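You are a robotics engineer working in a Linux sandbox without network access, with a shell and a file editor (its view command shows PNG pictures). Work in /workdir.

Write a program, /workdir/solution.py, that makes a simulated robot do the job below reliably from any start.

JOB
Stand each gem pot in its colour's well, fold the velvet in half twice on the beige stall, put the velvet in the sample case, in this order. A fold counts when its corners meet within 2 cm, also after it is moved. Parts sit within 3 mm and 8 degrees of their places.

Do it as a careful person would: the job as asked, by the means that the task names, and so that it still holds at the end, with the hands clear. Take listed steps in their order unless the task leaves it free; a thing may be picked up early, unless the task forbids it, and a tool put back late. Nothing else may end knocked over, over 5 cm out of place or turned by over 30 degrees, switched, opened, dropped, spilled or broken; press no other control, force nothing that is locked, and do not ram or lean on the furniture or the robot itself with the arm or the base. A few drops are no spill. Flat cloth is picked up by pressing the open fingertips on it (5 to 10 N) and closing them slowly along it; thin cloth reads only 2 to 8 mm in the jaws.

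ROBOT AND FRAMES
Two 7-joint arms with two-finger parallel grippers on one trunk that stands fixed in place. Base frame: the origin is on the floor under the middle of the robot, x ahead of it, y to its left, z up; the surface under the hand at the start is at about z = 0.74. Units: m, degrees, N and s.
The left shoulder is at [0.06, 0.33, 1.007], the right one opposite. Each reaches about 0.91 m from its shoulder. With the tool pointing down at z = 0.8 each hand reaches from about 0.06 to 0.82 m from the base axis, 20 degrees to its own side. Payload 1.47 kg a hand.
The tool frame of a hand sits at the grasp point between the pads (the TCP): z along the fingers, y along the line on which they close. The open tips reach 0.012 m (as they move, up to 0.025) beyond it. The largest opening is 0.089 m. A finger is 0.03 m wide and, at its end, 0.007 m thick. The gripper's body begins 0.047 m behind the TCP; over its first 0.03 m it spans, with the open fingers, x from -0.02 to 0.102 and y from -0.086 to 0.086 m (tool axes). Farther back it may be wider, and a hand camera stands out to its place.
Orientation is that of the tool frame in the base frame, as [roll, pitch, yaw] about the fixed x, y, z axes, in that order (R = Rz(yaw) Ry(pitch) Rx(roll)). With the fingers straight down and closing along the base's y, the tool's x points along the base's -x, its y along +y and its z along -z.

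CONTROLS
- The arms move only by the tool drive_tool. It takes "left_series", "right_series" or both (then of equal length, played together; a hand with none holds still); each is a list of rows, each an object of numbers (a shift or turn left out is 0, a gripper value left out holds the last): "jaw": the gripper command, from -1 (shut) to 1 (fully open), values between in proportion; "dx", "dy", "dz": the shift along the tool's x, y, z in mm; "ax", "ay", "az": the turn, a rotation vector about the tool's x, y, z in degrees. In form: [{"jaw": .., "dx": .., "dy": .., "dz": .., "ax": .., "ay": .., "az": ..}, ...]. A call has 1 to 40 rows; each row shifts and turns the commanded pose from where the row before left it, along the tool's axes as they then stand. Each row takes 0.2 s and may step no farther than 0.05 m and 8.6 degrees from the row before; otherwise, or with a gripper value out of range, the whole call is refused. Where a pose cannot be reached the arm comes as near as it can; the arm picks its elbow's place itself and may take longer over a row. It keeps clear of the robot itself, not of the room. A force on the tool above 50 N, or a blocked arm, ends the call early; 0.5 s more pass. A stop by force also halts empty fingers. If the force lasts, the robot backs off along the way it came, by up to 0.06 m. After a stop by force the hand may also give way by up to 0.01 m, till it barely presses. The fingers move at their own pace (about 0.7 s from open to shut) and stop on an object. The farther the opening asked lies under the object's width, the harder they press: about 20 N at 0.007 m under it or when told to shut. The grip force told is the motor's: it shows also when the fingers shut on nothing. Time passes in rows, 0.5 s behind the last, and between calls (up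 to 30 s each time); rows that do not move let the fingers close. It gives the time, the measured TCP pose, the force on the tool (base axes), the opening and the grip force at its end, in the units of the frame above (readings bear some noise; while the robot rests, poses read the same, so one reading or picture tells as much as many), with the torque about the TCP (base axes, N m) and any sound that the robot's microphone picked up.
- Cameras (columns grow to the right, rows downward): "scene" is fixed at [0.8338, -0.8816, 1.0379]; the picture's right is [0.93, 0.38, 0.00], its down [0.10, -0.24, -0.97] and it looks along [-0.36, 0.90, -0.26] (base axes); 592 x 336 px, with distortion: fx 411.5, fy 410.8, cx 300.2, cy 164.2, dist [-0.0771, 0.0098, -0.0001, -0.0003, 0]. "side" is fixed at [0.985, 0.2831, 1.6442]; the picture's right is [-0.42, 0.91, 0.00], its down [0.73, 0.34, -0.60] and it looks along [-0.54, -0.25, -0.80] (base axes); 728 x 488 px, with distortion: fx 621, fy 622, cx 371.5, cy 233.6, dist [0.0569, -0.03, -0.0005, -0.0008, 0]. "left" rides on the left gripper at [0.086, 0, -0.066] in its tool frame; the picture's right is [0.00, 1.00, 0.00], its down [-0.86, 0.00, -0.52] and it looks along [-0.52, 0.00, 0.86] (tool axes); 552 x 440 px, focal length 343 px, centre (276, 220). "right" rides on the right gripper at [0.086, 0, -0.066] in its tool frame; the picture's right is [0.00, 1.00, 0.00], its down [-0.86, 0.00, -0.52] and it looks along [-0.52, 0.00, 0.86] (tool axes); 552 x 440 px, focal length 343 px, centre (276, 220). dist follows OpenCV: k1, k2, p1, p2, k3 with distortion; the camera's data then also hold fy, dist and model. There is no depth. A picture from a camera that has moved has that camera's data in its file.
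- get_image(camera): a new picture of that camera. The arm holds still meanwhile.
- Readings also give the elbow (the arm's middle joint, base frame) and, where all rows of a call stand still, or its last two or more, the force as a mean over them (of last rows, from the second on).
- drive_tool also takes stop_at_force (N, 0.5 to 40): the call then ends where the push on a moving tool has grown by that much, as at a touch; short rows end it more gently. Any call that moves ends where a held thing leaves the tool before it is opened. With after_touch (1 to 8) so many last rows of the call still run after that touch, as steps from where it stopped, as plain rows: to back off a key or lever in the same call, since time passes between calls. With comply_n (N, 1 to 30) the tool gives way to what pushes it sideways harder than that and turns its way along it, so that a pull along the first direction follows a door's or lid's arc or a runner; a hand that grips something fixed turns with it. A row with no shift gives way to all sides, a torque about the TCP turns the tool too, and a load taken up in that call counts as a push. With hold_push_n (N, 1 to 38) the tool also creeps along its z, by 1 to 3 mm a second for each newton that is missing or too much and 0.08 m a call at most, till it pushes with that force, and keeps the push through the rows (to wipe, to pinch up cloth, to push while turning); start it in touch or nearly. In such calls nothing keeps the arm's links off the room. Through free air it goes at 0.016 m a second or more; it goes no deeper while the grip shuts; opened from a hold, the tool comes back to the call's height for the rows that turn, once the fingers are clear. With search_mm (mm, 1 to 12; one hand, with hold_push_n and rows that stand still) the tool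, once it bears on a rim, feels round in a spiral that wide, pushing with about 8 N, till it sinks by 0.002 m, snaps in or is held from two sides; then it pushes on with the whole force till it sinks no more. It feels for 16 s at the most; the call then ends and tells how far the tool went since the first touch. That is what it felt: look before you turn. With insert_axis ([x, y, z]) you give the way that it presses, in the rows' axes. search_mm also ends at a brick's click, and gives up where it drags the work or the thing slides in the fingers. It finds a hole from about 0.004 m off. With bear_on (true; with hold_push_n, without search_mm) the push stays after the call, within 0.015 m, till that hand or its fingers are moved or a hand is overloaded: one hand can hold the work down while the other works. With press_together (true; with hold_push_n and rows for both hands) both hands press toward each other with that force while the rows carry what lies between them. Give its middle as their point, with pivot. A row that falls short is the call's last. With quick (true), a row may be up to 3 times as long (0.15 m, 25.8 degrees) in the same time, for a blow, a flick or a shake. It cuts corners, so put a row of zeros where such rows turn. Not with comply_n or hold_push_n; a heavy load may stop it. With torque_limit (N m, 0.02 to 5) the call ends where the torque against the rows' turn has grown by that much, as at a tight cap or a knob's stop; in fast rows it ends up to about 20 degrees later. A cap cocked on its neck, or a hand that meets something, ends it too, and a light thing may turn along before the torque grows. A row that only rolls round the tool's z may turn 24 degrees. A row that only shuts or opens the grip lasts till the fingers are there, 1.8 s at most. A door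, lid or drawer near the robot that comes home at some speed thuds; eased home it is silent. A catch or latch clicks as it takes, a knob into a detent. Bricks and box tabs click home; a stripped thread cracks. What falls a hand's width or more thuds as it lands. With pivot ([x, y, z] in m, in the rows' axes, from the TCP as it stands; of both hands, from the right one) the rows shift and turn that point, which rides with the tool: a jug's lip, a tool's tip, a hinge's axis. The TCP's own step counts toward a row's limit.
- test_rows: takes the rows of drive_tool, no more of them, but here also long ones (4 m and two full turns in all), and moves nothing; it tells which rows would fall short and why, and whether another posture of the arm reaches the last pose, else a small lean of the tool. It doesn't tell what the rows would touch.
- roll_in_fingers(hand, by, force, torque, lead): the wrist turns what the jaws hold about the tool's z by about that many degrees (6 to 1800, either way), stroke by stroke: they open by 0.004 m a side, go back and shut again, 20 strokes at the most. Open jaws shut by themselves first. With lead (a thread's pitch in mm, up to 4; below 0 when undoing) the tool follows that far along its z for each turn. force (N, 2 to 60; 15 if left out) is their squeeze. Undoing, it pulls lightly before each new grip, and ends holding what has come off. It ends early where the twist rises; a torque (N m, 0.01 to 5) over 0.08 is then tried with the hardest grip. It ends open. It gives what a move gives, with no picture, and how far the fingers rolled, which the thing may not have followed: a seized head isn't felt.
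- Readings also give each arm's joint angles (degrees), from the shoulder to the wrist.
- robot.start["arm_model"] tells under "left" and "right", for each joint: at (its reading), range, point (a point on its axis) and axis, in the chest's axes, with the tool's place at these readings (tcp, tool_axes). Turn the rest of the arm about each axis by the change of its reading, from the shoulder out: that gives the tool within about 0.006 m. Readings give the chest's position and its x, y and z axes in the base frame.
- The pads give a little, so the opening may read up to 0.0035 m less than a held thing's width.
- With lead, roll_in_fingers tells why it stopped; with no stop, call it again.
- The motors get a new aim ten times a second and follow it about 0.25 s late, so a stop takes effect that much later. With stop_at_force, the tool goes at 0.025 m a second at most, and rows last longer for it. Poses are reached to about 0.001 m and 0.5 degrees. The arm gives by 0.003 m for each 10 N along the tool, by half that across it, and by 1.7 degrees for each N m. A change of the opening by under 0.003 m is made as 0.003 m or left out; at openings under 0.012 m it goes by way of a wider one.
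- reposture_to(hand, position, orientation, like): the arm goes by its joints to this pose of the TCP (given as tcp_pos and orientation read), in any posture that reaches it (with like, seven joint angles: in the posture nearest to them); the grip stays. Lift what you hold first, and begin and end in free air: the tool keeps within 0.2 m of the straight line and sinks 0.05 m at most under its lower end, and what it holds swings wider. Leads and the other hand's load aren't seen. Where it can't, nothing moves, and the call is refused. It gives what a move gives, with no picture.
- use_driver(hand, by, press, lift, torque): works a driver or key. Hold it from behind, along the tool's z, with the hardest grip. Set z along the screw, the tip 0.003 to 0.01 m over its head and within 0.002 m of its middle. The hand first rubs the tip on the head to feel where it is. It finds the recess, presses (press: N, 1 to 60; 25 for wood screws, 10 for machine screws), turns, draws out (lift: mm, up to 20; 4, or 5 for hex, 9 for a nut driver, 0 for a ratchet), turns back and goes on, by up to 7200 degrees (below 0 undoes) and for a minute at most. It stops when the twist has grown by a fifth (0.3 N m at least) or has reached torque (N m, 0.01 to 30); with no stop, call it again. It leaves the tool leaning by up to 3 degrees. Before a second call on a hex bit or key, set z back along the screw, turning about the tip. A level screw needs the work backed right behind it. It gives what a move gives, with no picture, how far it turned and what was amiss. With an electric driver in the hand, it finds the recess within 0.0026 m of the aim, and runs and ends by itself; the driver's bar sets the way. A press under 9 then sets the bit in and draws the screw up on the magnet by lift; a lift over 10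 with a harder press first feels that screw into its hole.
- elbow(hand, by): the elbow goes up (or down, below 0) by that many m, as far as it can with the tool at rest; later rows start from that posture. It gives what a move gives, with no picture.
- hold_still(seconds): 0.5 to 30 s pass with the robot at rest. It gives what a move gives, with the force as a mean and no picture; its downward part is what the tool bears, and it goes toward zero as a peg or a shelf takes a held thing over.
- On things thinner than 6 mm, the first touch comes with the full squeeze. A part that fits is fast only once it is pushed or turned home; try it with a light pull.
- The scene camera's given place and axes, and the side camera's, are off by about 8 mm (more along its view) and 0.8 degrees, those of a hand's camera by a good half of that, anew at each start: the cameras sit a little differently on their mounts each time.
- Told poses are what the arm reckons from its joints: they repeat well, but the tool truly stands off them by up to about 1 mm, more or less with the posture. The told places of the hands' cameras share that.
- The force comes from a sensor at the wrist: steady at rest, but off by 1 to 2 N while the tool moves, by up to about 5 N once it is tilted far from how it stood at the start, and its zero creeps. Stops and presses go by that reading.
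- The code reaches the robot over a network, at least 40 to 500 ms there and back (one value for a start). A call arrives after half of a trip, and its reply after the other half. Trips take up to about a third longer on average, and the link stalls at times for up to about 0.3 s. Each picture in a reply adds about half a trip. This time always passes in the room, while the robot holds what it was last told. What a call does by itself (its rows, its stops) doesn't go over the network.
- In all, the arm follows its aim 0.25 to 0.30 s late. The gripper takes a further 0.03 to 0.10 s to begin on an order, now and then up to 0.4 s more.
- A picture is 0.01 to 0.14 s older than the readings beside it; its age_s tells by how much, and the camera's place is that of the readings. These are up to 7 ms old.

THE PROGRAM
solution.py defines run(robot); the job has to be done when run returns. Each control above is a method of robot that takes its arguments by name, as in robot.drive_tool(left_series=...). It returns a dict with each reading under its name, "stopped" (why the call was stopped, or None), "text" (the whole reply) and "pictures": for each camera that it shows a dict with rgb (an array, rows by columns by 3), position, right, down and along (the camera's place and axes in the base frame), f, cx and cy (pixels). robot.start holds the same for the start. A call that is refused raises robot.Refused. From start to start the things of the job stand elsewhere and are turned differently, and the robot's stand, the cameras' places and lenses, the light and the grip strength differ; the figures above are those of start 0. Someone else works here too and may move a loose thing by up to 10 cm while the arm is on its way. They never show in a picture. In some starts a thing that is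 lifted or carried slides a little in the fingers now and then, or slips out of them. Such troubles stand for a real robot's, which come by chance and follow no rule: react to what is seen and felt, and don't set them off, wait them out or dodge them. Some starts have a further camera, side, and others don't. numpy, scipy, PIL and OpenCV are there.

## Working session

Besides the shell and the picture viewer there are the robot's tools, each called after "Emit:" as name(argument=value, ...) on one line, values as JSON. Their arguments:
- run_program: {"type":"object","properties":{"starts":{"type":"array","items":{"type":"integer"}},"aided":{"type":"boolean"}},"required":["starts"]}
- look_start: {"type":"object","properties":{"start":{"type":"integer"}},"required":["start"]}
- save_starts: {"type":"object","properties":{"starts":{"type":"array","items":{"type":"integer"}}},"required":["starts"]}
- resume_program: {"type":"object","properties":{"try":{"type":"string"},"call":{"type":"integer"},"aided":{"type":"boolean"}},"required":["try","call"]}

Start 0 reads:
time: 0.0
left_tcp_pos: [0.4473, 0.1175, 0.9957]
left_orientation: [-180.0, 0.0, 179.9]
left_wrist_force: [0.0, 0.0, 0.0]
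left_moment: [0.0, 0.0, 0.0]
left_width: 0.0887
left_grasp_force: 0.1
left_joint angles: [31.6, -6.3, -2.7, 119.1, -0.3, 67.2, -151.0]
left_elbow: [0.0781, 0.3219, 1.304]
right_tcp_pos: [0.5722, -0.2722, 0.9795]
right_orientation: [-179.7, 0.1, -179.8]
right_wrist_force: [0.0, 0.0, 0.0]
right_moment: [0.0, 0.0, 0.0]
right_width: 0.0887
right_grasp_force: 0.1
right_joint angles: [-61.5, 34.7, 84.8, 102.9, -36.0, 76.5, -148.4]
right_elbow: [0.1871, -0.455, 1.2448]
chest position: [-0.0001, -0.0002, 1.0069]
chest axes: [[1.0, -0.0002, 0.0], [0.0002, 1.0, 0.0], [0.0, 0.0, 1.0]]
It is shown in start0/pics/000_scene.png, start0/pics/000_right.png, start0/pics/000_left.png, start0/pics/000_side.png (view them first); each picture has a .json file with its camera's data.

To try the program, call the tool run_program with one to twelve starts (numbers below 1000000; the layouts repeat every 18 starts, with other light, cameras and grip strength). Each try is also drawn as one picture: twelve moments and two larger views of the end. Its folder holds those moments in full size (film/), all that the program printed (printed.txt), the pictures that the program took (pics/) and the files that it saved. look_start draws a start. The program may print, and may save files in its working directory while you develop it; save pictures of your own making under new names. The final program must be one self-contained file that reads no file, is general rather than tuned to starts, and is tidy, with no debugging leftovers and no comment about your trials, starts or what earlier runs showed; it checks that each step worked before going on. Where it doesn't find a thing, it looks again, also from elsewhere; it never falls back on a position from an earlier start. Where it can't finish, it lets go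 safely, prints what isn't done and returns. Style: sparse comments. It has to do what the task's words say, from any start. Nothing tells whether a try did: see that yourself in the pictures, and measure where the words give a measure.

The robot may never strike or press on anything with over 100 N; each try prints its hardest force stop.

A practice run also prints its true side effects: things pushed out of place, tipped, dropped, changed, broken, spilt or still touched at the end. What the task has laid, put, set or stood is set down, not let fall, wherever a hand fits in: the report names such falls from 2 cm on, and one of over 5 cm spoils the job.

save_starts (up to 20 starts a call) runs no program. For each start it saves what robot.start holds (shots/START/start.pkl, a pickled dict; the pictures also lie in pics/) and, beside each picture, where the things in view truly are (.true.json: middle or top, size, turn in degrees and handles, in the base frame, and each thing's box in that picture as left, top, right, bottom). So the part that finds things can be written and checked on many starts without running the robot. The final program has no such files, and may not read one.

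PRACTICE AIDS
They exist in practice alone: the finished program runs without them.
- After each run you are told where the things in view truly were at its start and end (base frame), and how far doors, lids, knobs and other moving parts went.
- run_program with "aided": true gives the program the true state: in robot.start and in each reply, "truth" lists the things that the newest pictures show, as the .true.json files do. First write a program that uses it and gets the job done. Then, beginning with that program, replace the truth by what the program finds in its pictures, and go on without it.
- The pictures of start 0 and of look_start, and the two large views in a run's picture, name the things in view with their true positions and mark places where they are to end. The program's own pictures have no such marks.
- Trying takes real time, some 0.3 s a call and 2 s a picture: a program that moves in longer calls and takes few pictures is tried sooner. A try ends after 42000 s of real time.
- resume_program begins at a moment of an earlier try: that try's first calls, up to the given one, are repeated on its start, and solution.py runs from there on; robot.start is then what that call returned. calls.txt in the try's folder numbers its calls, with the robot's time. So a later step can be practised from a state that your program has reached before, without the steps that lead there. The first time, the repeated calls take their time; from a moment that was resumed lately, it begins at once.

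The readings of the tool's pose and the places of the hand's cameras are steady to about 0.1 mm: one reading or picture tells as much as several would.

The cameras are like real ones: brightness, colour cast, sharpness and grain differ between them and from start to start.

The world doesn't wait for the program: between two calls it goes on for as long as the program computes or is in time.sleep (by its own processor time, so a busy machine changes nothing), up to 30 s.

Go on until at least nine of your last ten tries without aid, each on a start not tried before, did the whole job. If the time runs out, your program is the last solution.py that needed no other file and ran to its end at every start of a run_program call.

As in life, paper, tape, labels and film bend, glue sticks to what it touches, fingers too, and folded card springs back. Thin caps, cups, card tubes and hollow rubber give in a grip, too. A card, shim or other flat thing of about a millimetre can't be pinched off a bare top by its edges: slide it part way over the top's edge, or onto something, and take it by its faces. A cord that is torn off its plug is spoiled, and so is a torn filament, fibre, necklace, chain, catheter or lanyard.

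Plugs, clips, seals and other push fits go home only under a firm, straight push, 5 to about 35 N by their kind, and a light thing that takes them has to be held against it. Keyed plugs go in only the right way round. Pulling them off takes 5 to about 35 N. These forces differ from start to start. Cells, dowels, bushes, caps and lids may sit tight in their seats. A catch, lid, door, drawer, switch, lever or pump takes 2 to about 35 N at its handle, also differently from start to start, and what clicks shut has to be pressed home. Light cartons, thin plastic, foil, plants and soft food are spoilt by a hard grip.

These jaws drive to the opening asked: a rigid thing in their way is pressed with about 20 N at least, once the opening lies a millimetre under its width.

```bash
cd /workdir; ls -laR . | head -50; cat start0/pics/*.json; nproc; free -g; python3 -c "import cv2, scipy, numpy; print(cv2.__version__, scipy.__version__, numpy.__version__)"; pip list 2>/dev/null
```

```text
.:
total 16
drwxr-xr-x  4 agent agent 4096 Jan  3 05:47 .
drwxr-xr-x 22 root  root  4096 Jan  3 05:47 ..
drwxr-xr-x  2 agent agent 4096 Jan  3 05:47 pics
drwxr-xr-x  3 agent agent 4096 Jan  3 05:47 start0

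./pics:
total 8
drwxr-xr-x 2 agent agent 4096 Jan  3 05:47 .
drwxr-xr-x 4 agent agent 4096 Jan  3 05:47 ..

./start0:
total 12
drwxr-xr-x 3 agent agent 4096 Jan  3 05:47 .
drwxr-xr-x 4 agent agent 4096 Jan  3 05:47 ..
drwxr-xr-x 2 agent agent 4096 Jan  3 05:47 pics

./start0/pics:
total 1504
drwxr-xr-x 2 agent agent   4096 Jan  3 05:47 .
drwxr-xr-x 3 agent agent   4096 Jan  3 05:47 ..
-rw-r--r-- 1 agent agent    193 Jan  1  1970 000_left.json
-rw-r--r-- 1 agent agent 371046 Jan  1  1970 000_left.png
-rw-r--r-- 1 agent agent    196 Jan  1  1970 000_right.json
-rw-r--r-- 1 agent agent 319143 Jan  1  1970 000_right.png
-rw-r--r-- 1 agent agent    278 Jan  1  1970 000_scene.json
-rw-r--r-- 1 agent agent 340047 Jan  1  1970 000_scene.png
-rw-r--r-- 1 agent agent    275 Jan  1  1970 000_side.json
-rw-r--r-- 1 agent agent 476805 Jan  1  1970 000_side.png
{"position": [0.3602, 0.1171, 1.062], "right": [0.0014, 1.0, 0.0004], "down": [0.856, -0.0013, 0.5169], "along": [0.5169, -0.0004, -0.856], "f": 342.6, "cx": 276.0, "cy": 220.0, "age_s": 0.087}{"position": [0.4867, -0.2723, 1.0455], "right": [-0.0029, 1.0, -0.004], "down": [0.8547, 0.0045, 0.5191], "along": [0.5191, -0.0019, -0.8547], "f": 342.6, "cx": 276.0, "cy": 220.0, "age_s": 0.07}{"position": [0.8338, -0.8816, 1.0379], "right": [0.9264, 0.3764, 0.0], "down": [0.0963, -0.2369, -0.9667], "along": [-0.3639, 0.8956, -0.2558], "f": 411.5, "cx": 300.2, "cy": 164.2, "fy": 410.8, "dist": [-0.0771, 0.0098, -0.0001, -0.0003, 0], "model": "radial", "age_s": 0.089}{"position": [0.985, 0.2831, 1.6442], "right": [-0.4224, 0.9064, 0.0], "down": [0.7278, 0.3391, -0.5961], "along": [-0.5403, -0.2518, -0.8029], "f": 621.0, "cx": 371.5, "cy": 233.6, "fy": 622.0, "dist": [0.0569, -0.03, -0.0005, -0.0008, 0], "model": "radial", "age_s": 0.097}2
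               total        used        free      shared  buff/cache   available
Mem:               3           0           3           0           0           3
Swap:              0           0           0
4.12.0 1.16.1 2.3.5
```

View /workdir/start0/pics/000_scene.png

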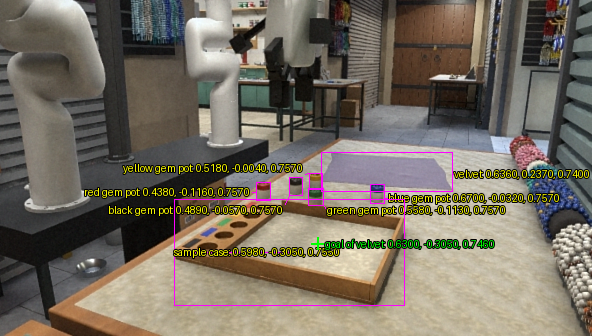

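View /workdir/start0/pics/000_side.png

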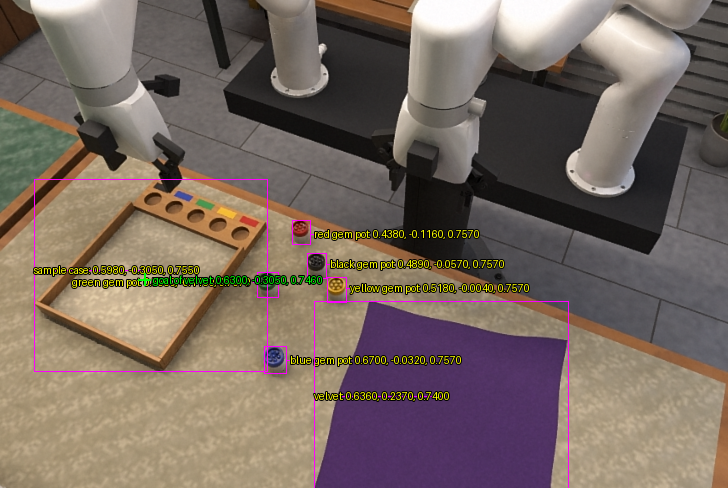

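View /workdir/start0/pics/000_left.png

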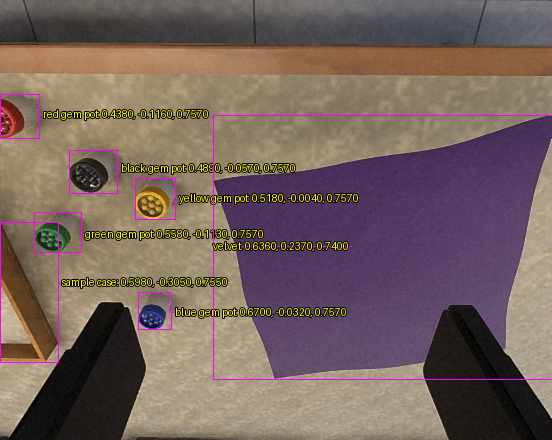

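View /workdir/start0/pics/000_right.png

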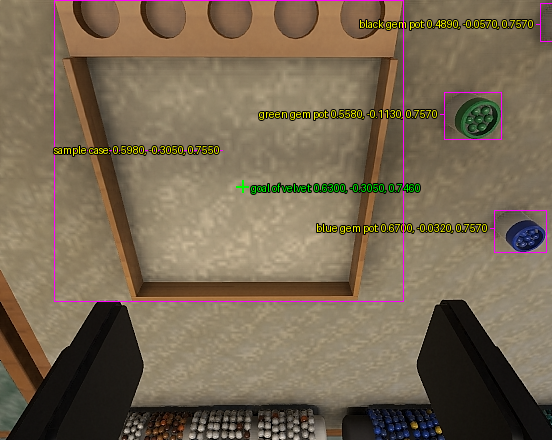

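Emit:
save_starts(starts=[0,1,2,3,4,5,6,7,8,9,10,11,12,13,14,15,16,17])

```text
shots/0: start.pkl, pics/000_scene.true.json, pics/000_right.true.json, pics/000_left.true.json, pics/000_side.true.json
shots/1: start.pkl, pics/000_scene.true.json, pics/000_right.true.json, pics/000_left.true.json, pics/000_side.true.json
shots/2: start.pkl, pics/000_scene.true.json, pics/000_right.true.json, pics/000_left.true.json, pics/000_side.true.json
shots/3: start.pkl, pics/000_scene.true.json, pics/000_right.true.json, pics/000_left.true.json, pics/000_side.true.json
shots/4: start.pkl, pics/000_scene.true.json, pics/000_right.true.json, pics/000_left.true.json, pics/000_side.true.json
shots/5: start.pkl, pics/000_scene.true.json, pics/000_right.true.json, pics/000_left.true.json, pics/000_side.true.json
shots/6: start.pkl, pics/000_scene.true.json, pics/000_right.true.json, pics/000_left.true.json, pics/000_side.true.json
shots/7: start.pkl, pics/000_scene.true.json, pics/000_right.true.json, pics/000_left.true.json, pics/000_side.true.json
shots/8: start.pkl, pics/000_scene.true.json, pics/000_right.true.json, pics/000_left.true.json, pics/000_side.true.json
shots/9: start.pkl, pics/000_scene.true.json, pics/000_right.true.json, pics/000_left.true.json, pics/000_side.true.json
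shots/10: start.pkl, pics/000_scene.true.json, pics/000_right.true.json, pics/000_left.true.json, pics/000_side.true.json
shots/11: start.pkl, pics/000_scene.true.json, pics/000_right.true.json, pics/000_left.true.json, pics/000_side.true.json
shots/12: start.pkl, pics/000_scene.true.json, pics/000_right.true.json, pics/000_left.true.json, pics/000_side.true.json
shots/13: start.pkl, pics/000_scene.true.json, pics/000_right.true.json, pics/000_left.true.json, pics/000_side.true.json
shots/14: start.pkl, pics/000_scene.true.json, pics/000_right.true.json, pics/000_left.true.json, pics/000_side.true.json
shots/15: start.pkl, pics/000_scene.true.json, pics/000_right.true.json, pics/000_left.true.json, pics/000_side.true.json
shots/16: start.pkl, pics/000_scene.true.json, pics/000_right.true.json, pics/000_left.true.json, pics/000_side.true.json
shots/17: start.pkl, pics/000_scene.true.json, pics/000_right.true.json, pics/000_left.true.json, pics/000_side.true.json
```

```bash
cd /workdir; ls shots/0 shots/0/pics; cat shots/0/pics/000_side.true.json; echo; python3 -c "
import pickle
d=pickle.load(open('shots/0/start.pkl','rb'))
for k,v in d.items():
    if k=='pictures':
        for c,p in v.items(): print(c,{a:(b if a!='rgb' else b.shape) for a,b in p.items()})
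    else: print(k,repr(v))
"
```

```text
shots/0:
pics
start.pkl

shots/0/pics:
000_left.json
000_left.png
000_left.true.json
000_right.json
000_right.png
000_right.true.json
000_scene.json
000_scene.png
000_scene.true.json
000_side.json
000_side.png
000_side.true.json
{"time_s": 0.0, "things": [{"name": "red gem pot", "centre": [0.438, -0.116, 0.757], "size": [0.03, 0.03, 0.034], "yaw": 13.0, "tilt": 0, "foot_top_z": [0.74, 0.773], "box": [292, 220, 310, 244]}, {"name": "yellow gem pot", "centre": [0.518, -0.004, 0.757], "size": [0.03, 0.03, 0.034], "yaw": 174.0, "tilt": 0, "foot_top_z": [0.74, 0.773], "box": [327, 277, 346, 302]}, {"name": "green gem pot", "centre": [0.558, -0.113, 0.757], "size": [0.03, 0.03, 0.034], "yaw": 95.0, "tilt": 0, "foot_top_z": [0.74, 0.773], "box": [257, 272, 278, 297]}, {"name": "blue gem pot", "centre": [0.67, -0.032, 0.757], "size": [0.03, 0.03, 0.034], "yaw": -133.0, "tilt": 0, "foot_top_z": [0.74, 0.773], "box": [264, 346, 286, 373]}, {"name": "black gem pot", "centre": [0.489, -0.057, 0.757], "size": [0.03, 0.03, 0.034], "yaw": 158.0, "tilt": 0, "foot_top_z": [0.74, 0.773], "box": [307, 253, 326, 278]}, {"name": "velvet", "centre": [0.636, 0.237, 0.74], "corners": [[0.823, 0.112, 0.742], [0.755, 0.428, 0.741], [0.438, 0.367, 0.741], [0.506, 0.05, 0.741]], "top_z": 0.742, "own_corners": [[0.438, 0.367, 0.741], [0.506, 0.05, 0.741], [0.823, 0.112, 0.742], [0.755, 0.428, 0.741]], "lies_open": 1.0, "box": [314, 301, 568, 490]}, {"name": "beige stall", "top": [0.735, 0.01, 0.74], "size": [1.21, 0.69], "yaw": -90.0}, {"name": "sample case", "top": [0.63, -0.305, 0.746], "size": [0.226, 0.226], "yaw": -90.0}, {"name": "sample case", "centre": [0.598, -0.305, 0.755], "size": [0.242, 0.306, 0.03], "yaw": -90.0, "tilt": 0, "foot_top_z": [0.74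, 0.77], "box": [34, 179, 267, 371]}]}
stopped None
text 'time: 0.0\nleft_tcp_pos: [0.4473, 0.1175, 0.9957]\nleft_orientation: [-180.0, 0.0, 179.9]\nleft_wrist_force: [0.0, 0.0, 0.0]\nleft_moment: [0.0, 0.0, 0.0]\nleft_width: 0.0887\nleft_grasp_force: 0.1\nleft_joint angles: [31.6, -6.3, -2.7, 119.1, -0.3, 67.2, -151.0]\nleft_elbow: [0.0781, 0.3219, 1.304]\nright_tcp_pos: [0.5722, -0.2722, 0.9795]\nright_orientation: [-179.7, 0.1, -179.8]\nright_wrist_force: [0.0, 0.0, 0.0]\nright_moment: [0.0, 0.0, 0.0]\nright_width: 0.0887\nright_grasp_force: 0.1\nright_joint angles: [-61.5, 34.7, 84.8, 102.9, -36.0, 76.5, -148.4]\nright_elbow: [0.1871, -0.455, 1.2448]\nchest position: [-0.0001, -0.0002, 1.0069]\nchest axes: [[1.0, -0.0002, 0.0], [0.0002, 1.0, 0.0], [0.0, 0.0, 1.0]]'
time 0.0
left_tcp_pos [0.4473, 0.1175, 0.9957]
left_orientation [-180.0, 0.0, 179.9]
left_wrist_force [0.0, 0.0, 0.0]
left_moment [0.0, 0.0, 0.0]
left_width 0.0887
left_grasp_force 0.1
left_joint angles [31.6, -6.3, -2.7, 119.1, -0.3, 67.2, -151.0]
left_elbow [0.0781, 0.3219, 1.304]
right_tcp_pos [0.5722, -0.2722, 0.9795]
right_orientation [-179.7, 0.1, -179.8]
right_wrist_force [0.0, 0.0, 0.0]
right_moment [0.0, 0.0, 0.0]
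right_width 0.0887
right_grasp_force 0.1
right_joint angles [-61.5, 34.7, 84.8, 102.9, -36.0, 76.5, -148.4]
right_elbow [0.1871, -0.455, 1.2448]
chest position [-0.0001, -0.0002, 1.0069]
chest axes [[1.0, -0.0002, 0.0], [0.0002, 1.0, 0.0], [0.0, 0.0, 1.0]]
scene {'position': array([ 0.8338, -0.8816,  1.0379]), 'right': array([0.9264, 0.3764, 0.    ]), 'down': array([ 0.0963, -0.2369, -0.9667]), 'along': array([-0.3639,  0.8956, -0.2558]), 'f': 411.5, 'cx': 300.2, 'cy': 164.2, 'fy': 410.8, 'dist': array([-0.0771,  0.0098, -0.0001, -0.0003,  0.    ]), 'model': 'radial', 'age_s': 0.089, 'rgb': (336, 592, 3)}
right {'position': array([ 0.4867, -0.2723,  1.0455]), 'right': array([-0.0029,  1.    , -0.004 ]), 'down': array([0.8547, 0.0045, 0.5191]), 'along': array([ 0.5191, -0.0019, -0.8547]), 'f': 342.6, 'cx': 276.0, 'cy': 220.0, 'age_s': 0.07, 'rgb': (440, 552, 3)}
left {'position': array([0.3602, 0.1171, 1.062 ]), 'right': array([1.4e-03, 1.0e+00, 4.0e-04]), 'down': array([ 0.856 , -0.0013,  0.5169]), 'along': array([ 5.169e-01, -4.000e-04, -8.560e-01]), 'f': 342.6, 'cx': 276.0, 'cy': 220.0, 'age_s': 0.087, 'rgb': (440, 552, 3)}
side {'position': array([0.985 , 0.2831, 1.6442]), 'right': array([-0.4224,  0.9064,  0.    ]), 'down': array([ 0.7278,  0.3391, -0.5961]), 'along': array([-0.5403, -0.2518, -0.8029]), 'f': 621.0, 'cx': 371.5, 'cy': 233.6, 'fy': 622.0, 'dist': array([ 0.0569, -0.03  , -0.0005, -0.0008,  0.    ]), 'model': 'radial', 'age_s': 0.097, 'rgb': (488, 728, 3)}
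arm_model {'left': {'at': [31.61, -6.3, -2.73, 119.11, -0.33, 67.18, -151.04], 'range': [[-175.0, 175.0], [-116.0, 118.0], [-175.0, 175.0], [-3.0, 181.0], [-175.0, 175.0], [-95.0, 178.0], [-175.0, 175.0]], 'point': [[0.06, 0.33, 0.0], [0.06, 0.33, 0.0], [0.0326, 0.3468, 0.2912], [0.0783, 0.3217, 0.297], [0.3809, 0.1543, 0.2356], [0.3809, 0.1543, 0.2356], [0.4473, 0.1174, 0.1386]], 'axis': [[0.0, 0.0, -1.0], [0.5241, 0.8517, 0.0], [0.0934, -0.0575, -0.994], [0.4832, 0.8755, -0.0052], [-0.806, 0.4472, 0.3878], [0.4852, 0.8744, 0.0001], [0.0, -0.0001, 1.0]], 'slides': [False, False, False, False, False, False, False], 'tcp': [0.4473, 0.1174, -0.0112], 'tool_axes': [[-1.0, 0.0012, 0.0], [0.0012, 1.0, 0.0001], [0.0, 0.0001, -1.0]]}, 'right': {'at': [-61.5, 34.75, 84.8, 102.88, -36.01, 76.52, -148.38], 'range': [[-175.0, 175.0], [-116.0, 118.0], [-175.0, 175.0], [-3.0, 181.0], [-175.0, 175.0], [-95.0, 178.0], [-175.0, 175.0]], 'point': [[0.06, -0.33, 0.0], [0.06, -0.33, 0.0], [0.1397, -0.4768, 0.2407], [0.1875, -0.4552, 0.238], [0.5071, -0.3109, 0.2192], [0.5071, -0.3109, 0.2192], [0.5719, -0.2713, 0.1222]], 'axis': [[0.0, 0.0, 1.0], [0.8788, 0.4772, 0.0], [0.272, -0.5009, 0.8217], [-0.3108, 0.7624, 0.5676], [0.8272, 0.5111, -0.2336], [-0.5267, 0.85, -0.005], [0.0022, -0.0045, -1.0]], 'slides': [False, False, False, False, False, False, False], 'tcp': [0.5722, -0.272, -0.0276], 'tool_axes': [[-1.0, -0.0029, -0.0022], [-0.0029, 1.0, -0.0045], [0.0022, -0.0045, -1.0]]}}
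```

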